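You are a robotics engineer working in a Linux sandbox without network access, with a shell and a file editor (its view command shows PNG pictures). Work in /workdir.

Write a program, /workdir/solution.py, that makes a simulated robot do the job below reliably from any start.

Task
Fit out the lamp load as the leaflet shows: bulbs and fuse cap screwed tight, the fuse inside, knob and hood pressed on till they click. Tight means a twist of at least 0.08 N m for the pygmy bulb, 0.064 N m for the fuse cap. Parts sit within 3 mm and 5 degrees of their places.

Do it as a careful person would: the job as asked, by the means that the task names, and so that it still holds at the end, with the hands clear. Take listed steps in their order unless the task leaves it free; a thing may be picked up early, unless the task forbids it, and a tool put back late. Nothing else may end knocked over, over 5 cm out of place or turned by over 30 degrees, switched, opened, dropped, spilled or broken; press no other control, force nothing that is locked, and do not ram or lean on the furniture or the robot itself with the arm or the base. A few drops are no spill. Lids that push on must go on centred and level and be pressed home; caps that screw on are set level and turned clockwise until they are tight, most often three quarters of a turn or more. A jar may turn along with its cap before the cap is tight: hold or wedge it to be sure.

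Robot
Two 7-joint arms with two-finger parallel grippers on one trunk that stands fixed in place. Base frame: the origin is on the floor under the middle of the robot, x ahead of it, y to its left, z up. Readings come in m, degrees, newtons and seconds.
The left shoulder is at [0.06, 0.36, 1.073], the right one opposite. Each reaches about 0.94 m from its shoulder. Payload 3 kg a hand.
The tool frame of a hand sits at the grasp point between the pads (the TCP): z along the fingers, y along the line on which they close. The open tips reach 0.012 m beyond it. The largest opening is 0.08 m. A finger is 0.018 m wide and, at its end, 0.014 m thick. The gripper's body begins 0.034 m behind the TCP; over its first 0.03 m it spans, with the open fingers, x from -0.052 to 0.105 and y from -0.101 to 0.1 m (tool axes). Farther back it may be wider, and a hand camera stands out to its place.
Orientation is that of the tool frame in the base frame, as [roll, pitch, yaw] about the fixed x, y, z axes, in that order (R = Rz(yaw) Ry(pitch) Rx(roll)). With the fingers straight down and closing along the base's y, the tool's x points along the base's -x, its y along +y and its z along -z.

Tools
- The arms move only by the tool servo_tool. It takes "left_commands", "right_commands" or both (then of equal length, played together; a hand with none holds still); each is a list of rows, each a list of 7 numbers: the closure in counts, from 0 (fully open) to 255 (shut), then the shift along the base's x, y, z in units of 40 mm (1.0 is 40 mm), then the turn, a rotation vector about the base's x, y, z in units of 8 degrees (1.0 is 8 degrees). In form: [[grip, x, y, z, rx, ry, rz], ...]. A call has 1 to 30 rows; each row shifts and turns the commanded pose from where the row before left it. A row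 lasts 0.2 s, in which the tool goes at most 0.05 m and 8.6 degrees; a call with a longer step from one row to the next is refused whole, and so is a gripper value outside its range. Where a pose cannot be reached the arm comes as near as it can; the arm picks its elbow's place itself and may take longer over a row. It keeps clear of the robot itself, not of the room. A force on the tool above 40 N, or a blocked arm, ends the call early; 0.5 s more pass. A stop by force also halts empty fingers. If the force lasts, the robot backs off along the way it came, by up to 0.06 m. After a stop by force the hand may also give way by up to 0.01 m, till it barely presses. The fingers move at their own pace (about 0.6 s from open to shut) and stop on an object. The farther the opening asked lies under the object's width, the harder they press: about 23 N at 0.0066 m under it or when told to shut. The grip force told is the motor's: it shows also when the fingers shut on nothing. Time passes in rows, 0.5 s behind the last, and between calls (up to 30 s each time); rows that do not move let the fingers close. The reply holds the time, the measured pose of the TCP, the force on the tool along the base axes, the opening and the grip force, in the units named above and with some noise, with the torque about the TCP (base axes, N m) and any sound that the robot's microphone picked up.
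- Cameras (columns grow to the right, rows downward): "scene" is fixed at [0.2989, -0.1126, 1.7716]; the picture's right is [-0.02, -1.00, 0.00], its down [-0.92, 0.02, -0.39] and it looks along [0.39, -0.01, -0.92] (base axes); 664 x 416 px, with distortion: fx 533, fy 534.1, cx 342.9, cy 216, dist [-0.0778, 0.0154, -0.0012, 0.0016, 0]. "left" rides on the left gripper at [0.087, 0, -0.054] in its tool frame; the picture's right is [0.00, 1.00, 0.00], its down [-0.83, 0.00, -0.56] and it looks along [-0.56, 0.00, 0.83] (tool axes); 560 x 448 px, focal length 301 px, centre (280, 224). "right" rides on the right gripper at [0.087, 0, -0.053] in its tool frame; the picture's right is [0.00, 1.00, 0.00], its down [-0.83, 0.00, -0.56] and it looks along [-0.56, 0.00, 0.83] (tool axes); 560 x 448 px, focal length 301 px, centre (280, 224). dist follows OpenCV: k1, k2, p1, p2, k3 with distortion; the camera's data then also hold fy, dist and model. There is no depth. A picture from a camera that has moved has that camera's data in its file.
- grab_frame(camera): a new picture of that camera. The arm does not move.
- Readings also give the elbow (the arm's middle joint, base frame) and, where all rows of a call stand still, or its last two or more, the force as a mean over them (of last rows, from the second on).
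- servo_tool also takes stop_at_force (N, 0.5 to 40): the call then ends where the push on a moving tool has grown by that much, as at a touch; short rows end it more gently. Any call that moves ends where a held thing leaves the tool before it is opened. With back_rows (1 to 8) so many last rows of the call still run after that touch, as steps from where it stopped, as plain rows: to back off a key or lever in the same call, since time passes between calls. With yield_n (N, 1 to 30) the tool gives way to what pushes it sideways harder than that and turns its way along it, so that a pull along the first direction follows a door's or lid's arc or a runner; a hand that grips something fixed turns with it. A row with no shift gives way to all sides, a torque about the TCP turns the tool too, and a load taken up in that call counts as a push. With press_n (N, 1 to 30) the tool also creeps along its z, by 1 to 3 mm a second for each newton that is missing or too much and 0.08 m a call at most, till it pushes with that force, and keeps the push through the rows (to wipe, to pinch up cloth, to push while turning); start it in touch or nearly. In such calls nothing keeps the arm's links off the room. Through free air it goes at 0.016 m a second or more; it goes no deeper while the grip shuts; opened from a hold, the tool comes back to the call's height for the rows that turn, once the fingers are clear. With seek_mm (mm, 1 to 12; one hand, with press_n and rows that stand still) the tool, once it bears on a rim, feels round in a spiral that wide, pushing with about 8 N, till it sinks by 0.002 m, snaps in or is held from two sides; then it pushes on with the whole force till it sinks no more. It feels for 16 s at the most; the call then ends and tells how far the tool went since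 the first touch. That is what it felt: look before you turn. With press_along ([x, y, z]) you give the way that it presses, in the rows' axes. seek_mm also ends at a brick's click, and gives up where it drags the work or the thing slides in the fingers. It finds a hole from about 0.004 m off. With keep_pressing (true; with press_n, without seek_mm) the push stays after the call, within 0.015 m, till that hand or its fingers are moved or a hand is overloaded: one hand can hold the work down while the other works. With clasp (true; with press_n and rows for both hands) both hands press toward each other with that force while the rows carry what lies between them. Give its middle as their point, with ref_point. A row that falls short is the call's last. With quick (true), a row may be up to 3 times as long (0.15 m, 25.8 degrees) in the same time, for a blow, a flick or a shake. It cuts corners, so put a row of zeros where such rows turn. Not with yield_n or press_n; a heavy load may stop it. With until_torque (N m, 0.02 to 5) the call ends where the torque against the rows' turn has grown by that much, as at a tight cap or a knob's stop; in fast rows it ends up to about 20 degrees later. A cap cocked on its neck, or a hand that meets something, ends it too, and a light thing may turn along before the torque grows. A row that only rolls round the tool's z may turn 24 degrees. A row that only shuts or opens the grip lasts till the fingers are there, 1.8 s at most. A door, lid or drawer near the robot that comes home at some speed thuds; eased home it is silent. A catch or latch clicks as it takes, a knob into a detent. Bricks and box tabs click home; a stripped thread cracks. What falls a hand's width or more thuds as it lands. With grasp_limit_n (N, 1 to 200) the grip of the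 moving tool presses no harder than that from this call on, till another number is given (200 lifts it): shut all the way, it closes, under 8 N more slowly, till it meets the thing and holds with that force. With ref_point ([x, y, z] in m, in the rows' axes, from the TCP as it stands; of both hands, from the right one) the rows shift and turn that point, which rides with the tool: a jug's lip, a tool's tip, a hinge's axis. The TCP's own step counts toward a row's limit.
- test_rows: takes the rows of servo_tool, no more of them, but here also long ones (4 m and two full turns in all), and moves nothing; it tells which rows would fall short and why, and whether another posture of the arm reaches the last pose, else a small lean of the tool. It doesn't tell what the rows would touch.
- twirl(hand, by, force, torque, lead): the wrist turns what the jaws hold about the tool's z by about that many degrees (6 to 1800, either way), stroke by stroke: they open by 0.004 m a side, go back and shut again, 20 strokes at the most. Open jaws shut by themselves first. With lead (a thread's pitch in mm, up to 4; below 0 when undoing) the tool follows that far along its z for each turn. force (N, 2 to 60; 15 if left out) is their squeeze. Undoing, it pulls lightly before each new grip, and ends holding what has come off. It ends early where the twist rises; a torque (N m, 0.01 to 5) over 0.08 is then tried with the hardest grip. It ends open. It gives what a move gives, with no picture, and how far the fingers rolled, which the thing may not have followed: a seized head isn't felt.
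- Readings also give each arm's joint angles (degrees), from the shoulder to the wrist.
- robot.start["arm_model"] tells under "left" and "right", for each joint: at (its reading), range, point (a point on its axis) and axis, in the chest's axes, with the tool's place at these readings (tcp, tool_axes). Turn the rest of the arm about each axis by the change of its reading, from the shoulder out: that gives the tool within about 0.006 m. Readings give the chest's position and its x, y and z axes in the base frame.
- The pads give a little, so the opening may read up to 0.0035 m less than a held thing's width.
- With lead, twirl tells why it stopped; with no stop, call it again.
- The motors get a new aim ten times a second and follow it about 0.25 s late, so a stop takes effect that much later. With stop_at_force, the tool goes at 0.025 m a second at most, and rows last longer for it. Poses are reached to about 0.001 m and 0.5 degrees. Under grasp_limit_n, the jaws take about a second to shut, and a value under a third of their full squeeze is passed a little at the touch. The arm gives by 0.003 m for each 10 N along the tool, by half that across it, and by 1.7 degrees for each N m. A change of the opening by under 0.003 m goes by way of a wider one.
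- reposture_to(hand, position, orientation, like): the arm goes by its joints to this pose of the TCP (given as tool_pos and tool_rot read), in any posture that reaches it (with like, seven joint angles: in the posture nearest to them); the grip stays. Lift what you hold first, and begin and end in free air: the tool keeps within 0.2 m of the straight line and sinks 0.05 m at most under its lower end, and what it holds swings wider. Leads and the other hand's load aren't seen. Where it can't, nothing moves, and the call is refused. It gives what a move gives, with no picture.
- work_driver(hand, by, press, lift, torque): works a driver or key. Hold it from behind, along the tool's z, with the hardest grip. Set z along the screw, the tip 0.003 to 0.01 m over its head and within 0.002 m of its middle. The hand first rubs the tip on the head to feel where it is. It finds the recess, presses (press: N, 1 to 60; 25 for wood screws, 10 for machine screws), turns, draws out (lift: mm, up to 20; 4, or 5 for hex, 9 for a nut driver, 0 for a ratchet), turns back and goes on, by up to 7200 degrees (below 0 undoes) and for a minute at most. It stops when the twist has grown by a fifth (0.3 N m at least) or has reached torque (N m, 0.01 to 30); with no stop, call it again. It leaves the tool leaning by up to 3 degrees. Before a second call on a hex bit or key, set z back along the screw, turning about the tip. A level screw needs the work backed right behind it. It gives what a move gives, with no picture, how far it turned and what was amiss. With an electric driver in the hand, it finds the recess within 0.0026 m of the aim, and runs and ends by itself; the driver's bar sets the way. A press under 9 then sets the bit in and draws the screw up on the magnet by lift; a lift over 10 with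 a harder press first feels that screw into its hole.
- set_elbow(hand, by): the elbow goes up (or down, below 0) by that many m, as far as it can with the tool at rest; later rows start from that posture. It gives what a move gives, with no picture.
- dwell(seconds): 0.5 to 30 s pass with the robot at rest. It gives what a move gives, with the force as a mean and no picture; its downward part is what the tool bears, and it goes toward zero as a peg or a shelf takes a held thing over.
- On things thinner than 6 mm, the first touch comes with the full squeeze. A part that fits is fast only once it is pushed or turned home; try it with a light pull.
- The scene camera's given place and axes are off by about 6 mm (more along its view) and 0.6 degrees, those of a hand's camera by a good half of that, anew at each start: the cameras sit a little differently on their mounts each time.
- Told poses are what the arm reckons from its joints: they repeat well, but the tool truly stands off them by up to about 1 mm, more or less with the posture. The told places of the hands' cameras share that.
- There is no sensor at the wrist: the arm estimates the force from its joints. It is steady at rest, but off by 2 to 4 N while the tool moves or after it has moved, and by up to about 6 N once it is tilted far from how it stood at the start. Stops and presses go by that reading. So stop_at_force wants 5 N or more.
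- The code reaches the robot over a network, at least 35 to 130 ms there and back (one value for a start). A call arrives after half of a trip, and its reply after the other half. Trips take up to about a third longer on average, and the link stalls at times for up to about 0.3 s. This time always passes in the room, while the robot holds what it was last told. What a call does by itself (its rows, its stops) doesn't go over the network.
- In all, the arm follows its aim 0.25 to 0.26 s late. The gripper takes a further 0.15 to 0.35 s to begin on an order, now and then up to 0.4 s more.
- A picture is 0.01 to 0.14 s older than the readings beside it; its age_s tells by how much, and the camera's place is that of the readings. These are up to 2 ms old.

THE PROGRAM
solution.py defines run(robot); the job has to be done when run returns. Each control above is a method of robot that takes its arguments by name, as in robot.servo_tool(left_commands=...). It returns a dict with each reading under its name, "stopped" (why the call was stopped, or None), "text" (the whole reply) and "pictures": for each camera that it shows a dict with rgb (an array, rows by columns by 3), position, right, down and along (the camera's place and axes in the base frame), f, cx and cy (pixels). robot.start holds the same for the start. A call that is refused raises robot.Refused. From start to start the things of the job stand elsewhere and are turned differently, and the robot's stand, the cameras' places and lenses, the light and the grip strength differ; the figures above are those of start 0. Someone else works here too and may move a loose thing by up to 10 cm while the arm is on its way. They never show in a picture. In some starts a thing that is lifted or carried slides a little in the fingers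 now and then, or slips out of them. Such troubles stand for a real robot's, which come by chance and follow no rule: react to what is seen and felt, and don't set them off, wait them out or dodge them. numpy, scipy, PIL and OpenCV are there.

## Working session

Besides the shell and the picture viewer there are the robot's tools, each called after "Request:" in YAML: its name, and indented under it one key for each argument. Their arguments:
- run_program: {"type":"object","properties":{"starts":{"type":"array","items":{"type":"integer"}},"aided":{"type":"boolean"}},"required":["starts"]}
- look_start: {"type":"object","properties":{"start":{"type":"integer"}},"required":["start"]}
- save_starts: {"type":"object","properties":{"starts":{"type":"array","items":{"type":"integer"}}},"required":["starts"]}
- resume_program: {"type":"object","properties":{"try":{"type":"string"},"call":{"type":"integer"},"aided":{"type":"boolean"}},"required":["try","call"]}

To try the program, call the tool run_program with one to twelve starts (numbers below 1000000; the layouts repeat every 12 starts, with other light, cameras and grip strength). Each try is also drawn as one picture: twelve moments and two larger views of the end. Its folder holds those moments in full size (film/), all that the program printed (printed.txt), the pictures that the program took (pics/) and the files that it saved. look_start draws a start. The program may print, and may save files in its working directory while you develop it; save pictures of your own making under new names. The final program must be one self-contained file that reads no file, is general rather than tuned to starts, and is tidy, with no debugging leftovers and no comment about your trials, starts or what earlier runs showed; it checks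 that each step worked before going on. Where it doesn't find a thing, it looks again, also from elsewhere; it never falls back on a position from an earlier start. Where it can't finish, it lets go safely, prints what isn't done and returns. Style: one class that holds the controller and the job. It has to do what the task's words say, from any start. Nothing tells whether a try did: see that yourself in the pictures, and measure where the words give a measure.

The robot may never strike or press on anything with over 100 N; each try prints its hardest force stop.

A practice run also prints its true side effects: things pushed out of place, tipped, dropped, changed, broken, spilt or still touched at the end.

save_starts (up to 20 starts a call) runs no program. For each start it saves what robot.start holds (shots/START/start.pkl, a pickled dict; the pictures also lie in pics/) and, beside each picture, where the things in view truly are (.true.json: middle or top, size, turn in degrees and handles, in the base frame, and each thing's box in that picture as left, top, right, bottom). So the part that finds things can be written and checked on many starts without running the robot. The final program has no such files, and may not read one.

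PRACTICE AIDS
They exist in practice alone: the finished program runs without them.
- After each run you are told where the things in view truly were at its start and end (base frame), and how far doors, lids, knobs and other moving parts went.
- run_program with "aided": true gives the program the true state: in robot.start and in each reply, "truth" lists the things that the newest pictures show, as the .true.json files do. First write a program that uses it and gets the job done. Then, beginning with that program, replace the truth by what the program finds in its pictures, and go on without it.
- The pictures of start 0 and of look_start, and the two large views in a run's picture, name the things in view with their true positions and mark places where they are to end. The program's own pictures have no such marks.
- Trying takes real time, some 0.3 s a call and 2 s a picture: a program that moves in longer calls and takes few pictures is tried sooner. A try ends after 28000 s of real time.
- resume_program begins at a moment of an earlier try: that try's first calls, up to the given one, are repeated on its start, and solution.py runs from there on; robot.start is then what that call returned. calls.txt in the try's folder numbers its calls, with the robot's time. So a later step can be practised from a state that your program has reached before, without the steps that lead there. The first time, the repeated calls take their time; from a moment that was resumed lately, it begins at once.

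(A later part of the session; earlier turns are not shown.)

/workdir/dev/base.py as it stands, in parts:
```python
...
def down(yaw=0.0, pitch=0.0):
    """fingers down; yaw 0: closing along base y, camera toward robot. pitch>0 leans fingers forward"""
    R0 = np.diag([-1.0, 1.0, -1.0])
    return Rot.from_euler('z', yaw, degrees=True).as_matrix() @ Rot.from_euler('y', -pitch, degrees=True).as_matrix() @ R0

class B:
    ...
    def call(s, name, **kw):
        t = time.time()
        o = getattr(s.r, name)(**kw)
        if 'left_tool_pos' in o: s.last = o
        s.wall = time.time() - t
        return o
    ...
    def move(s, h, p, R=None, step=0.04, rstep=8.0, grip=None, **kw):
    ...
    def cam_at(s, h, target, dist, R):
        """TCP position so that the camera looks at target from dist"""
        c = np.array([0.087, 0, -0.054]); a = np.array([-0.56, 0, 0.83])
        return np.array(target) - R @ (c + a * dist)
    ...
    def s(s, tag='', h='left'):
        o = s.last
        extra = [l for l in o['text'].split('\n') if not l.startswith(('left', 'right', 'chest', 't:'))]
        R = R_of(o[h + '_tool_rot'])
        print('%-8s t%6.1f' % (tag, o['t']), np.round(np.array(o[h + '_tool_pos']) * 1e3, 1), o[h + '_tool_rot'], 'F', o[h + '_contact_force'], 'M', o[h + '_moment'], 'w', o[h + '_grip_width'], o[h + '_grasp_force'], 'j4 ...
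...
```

View /tmp/a.png

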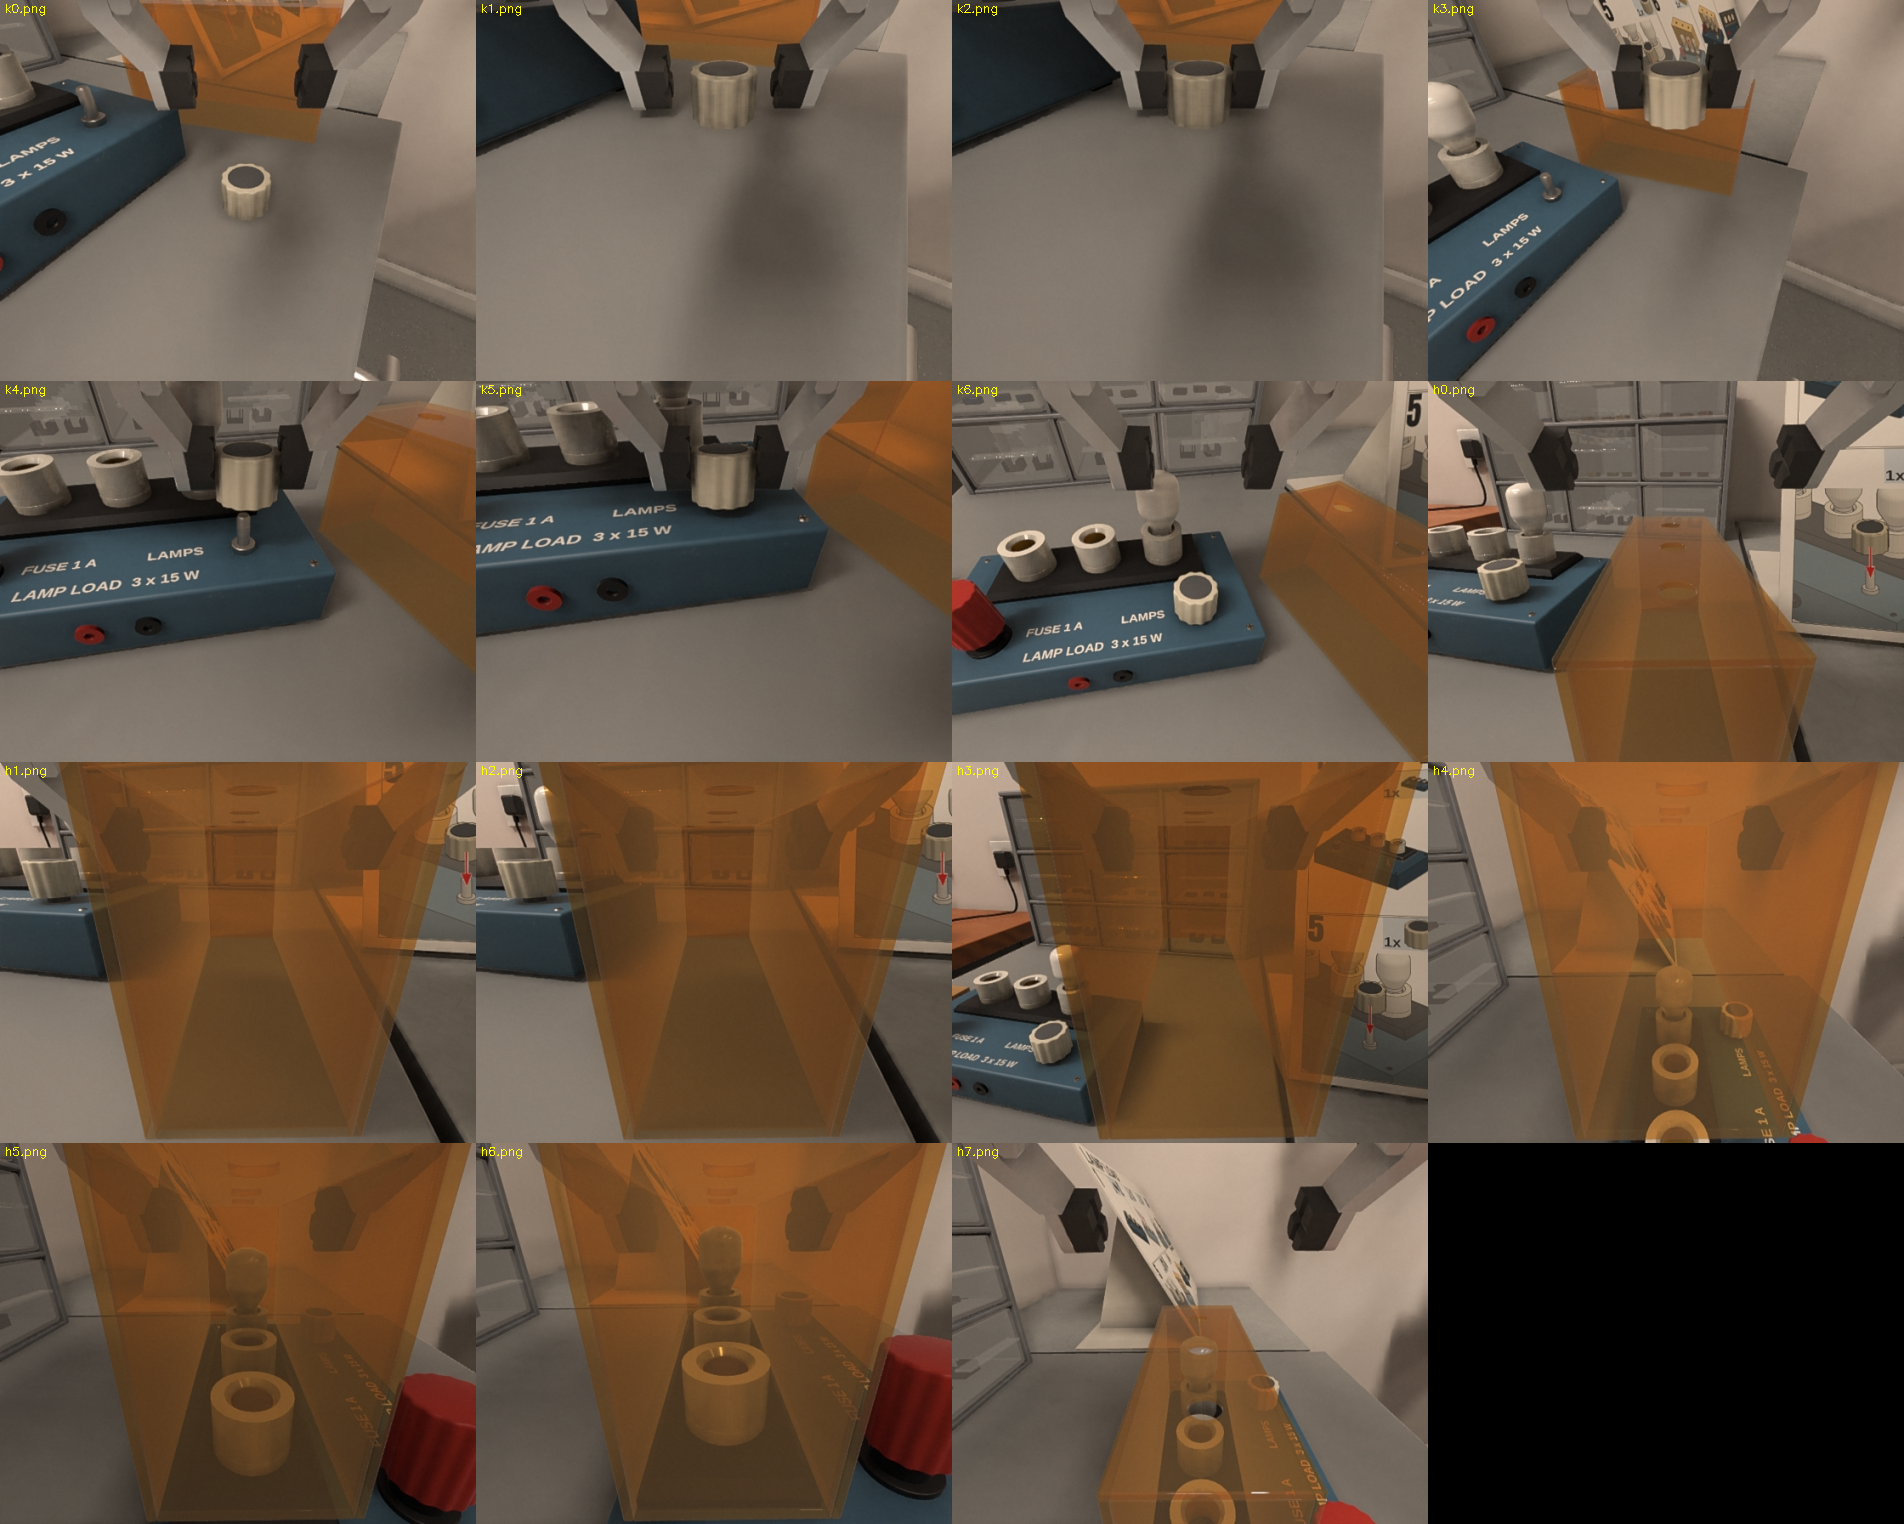

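```bash
cd /workdir; cat dev/base.py > solution.py; cat >> solution.py <<'EOF'

def run(robot):
    import json
    b = B(robot); h = 'left'
    C = np.array([0.795, 0.06, 0.775])
    views = [([0.75,0.05,0.76], 0.42, 0, -5), (C + [-0.03, -0.09, 0], 0.32, -50, 0), (C, 0.21, -90, 10), (C, 0.2, -20, 22), (C + [-0.02, 0.06, 0], 0.28, 35, 0)]
    seen = {}
    b.move('right', [0.45, -0.4, 1.08], down())
    for i, (t, d, yaw, lean) in enumerate(views):
        R = down(yaw, lean)
        p = b.cam_at('left', t, d, R)
        rows = b.rows(h, p, R, step=0.045, rstep=8.5) + [[0] * 7] * 3
        b.call('servo_tool', left_commands=rows); b.s(str(i))
        o = robot.grab_frame(camera='left')
        for th in o['truth']: seen[th['name'] + str(th['centre'])] = th
    json.dump(list(seen.values()), open('truth.json', 'w'))
EOF
```

```text
(no output)
```

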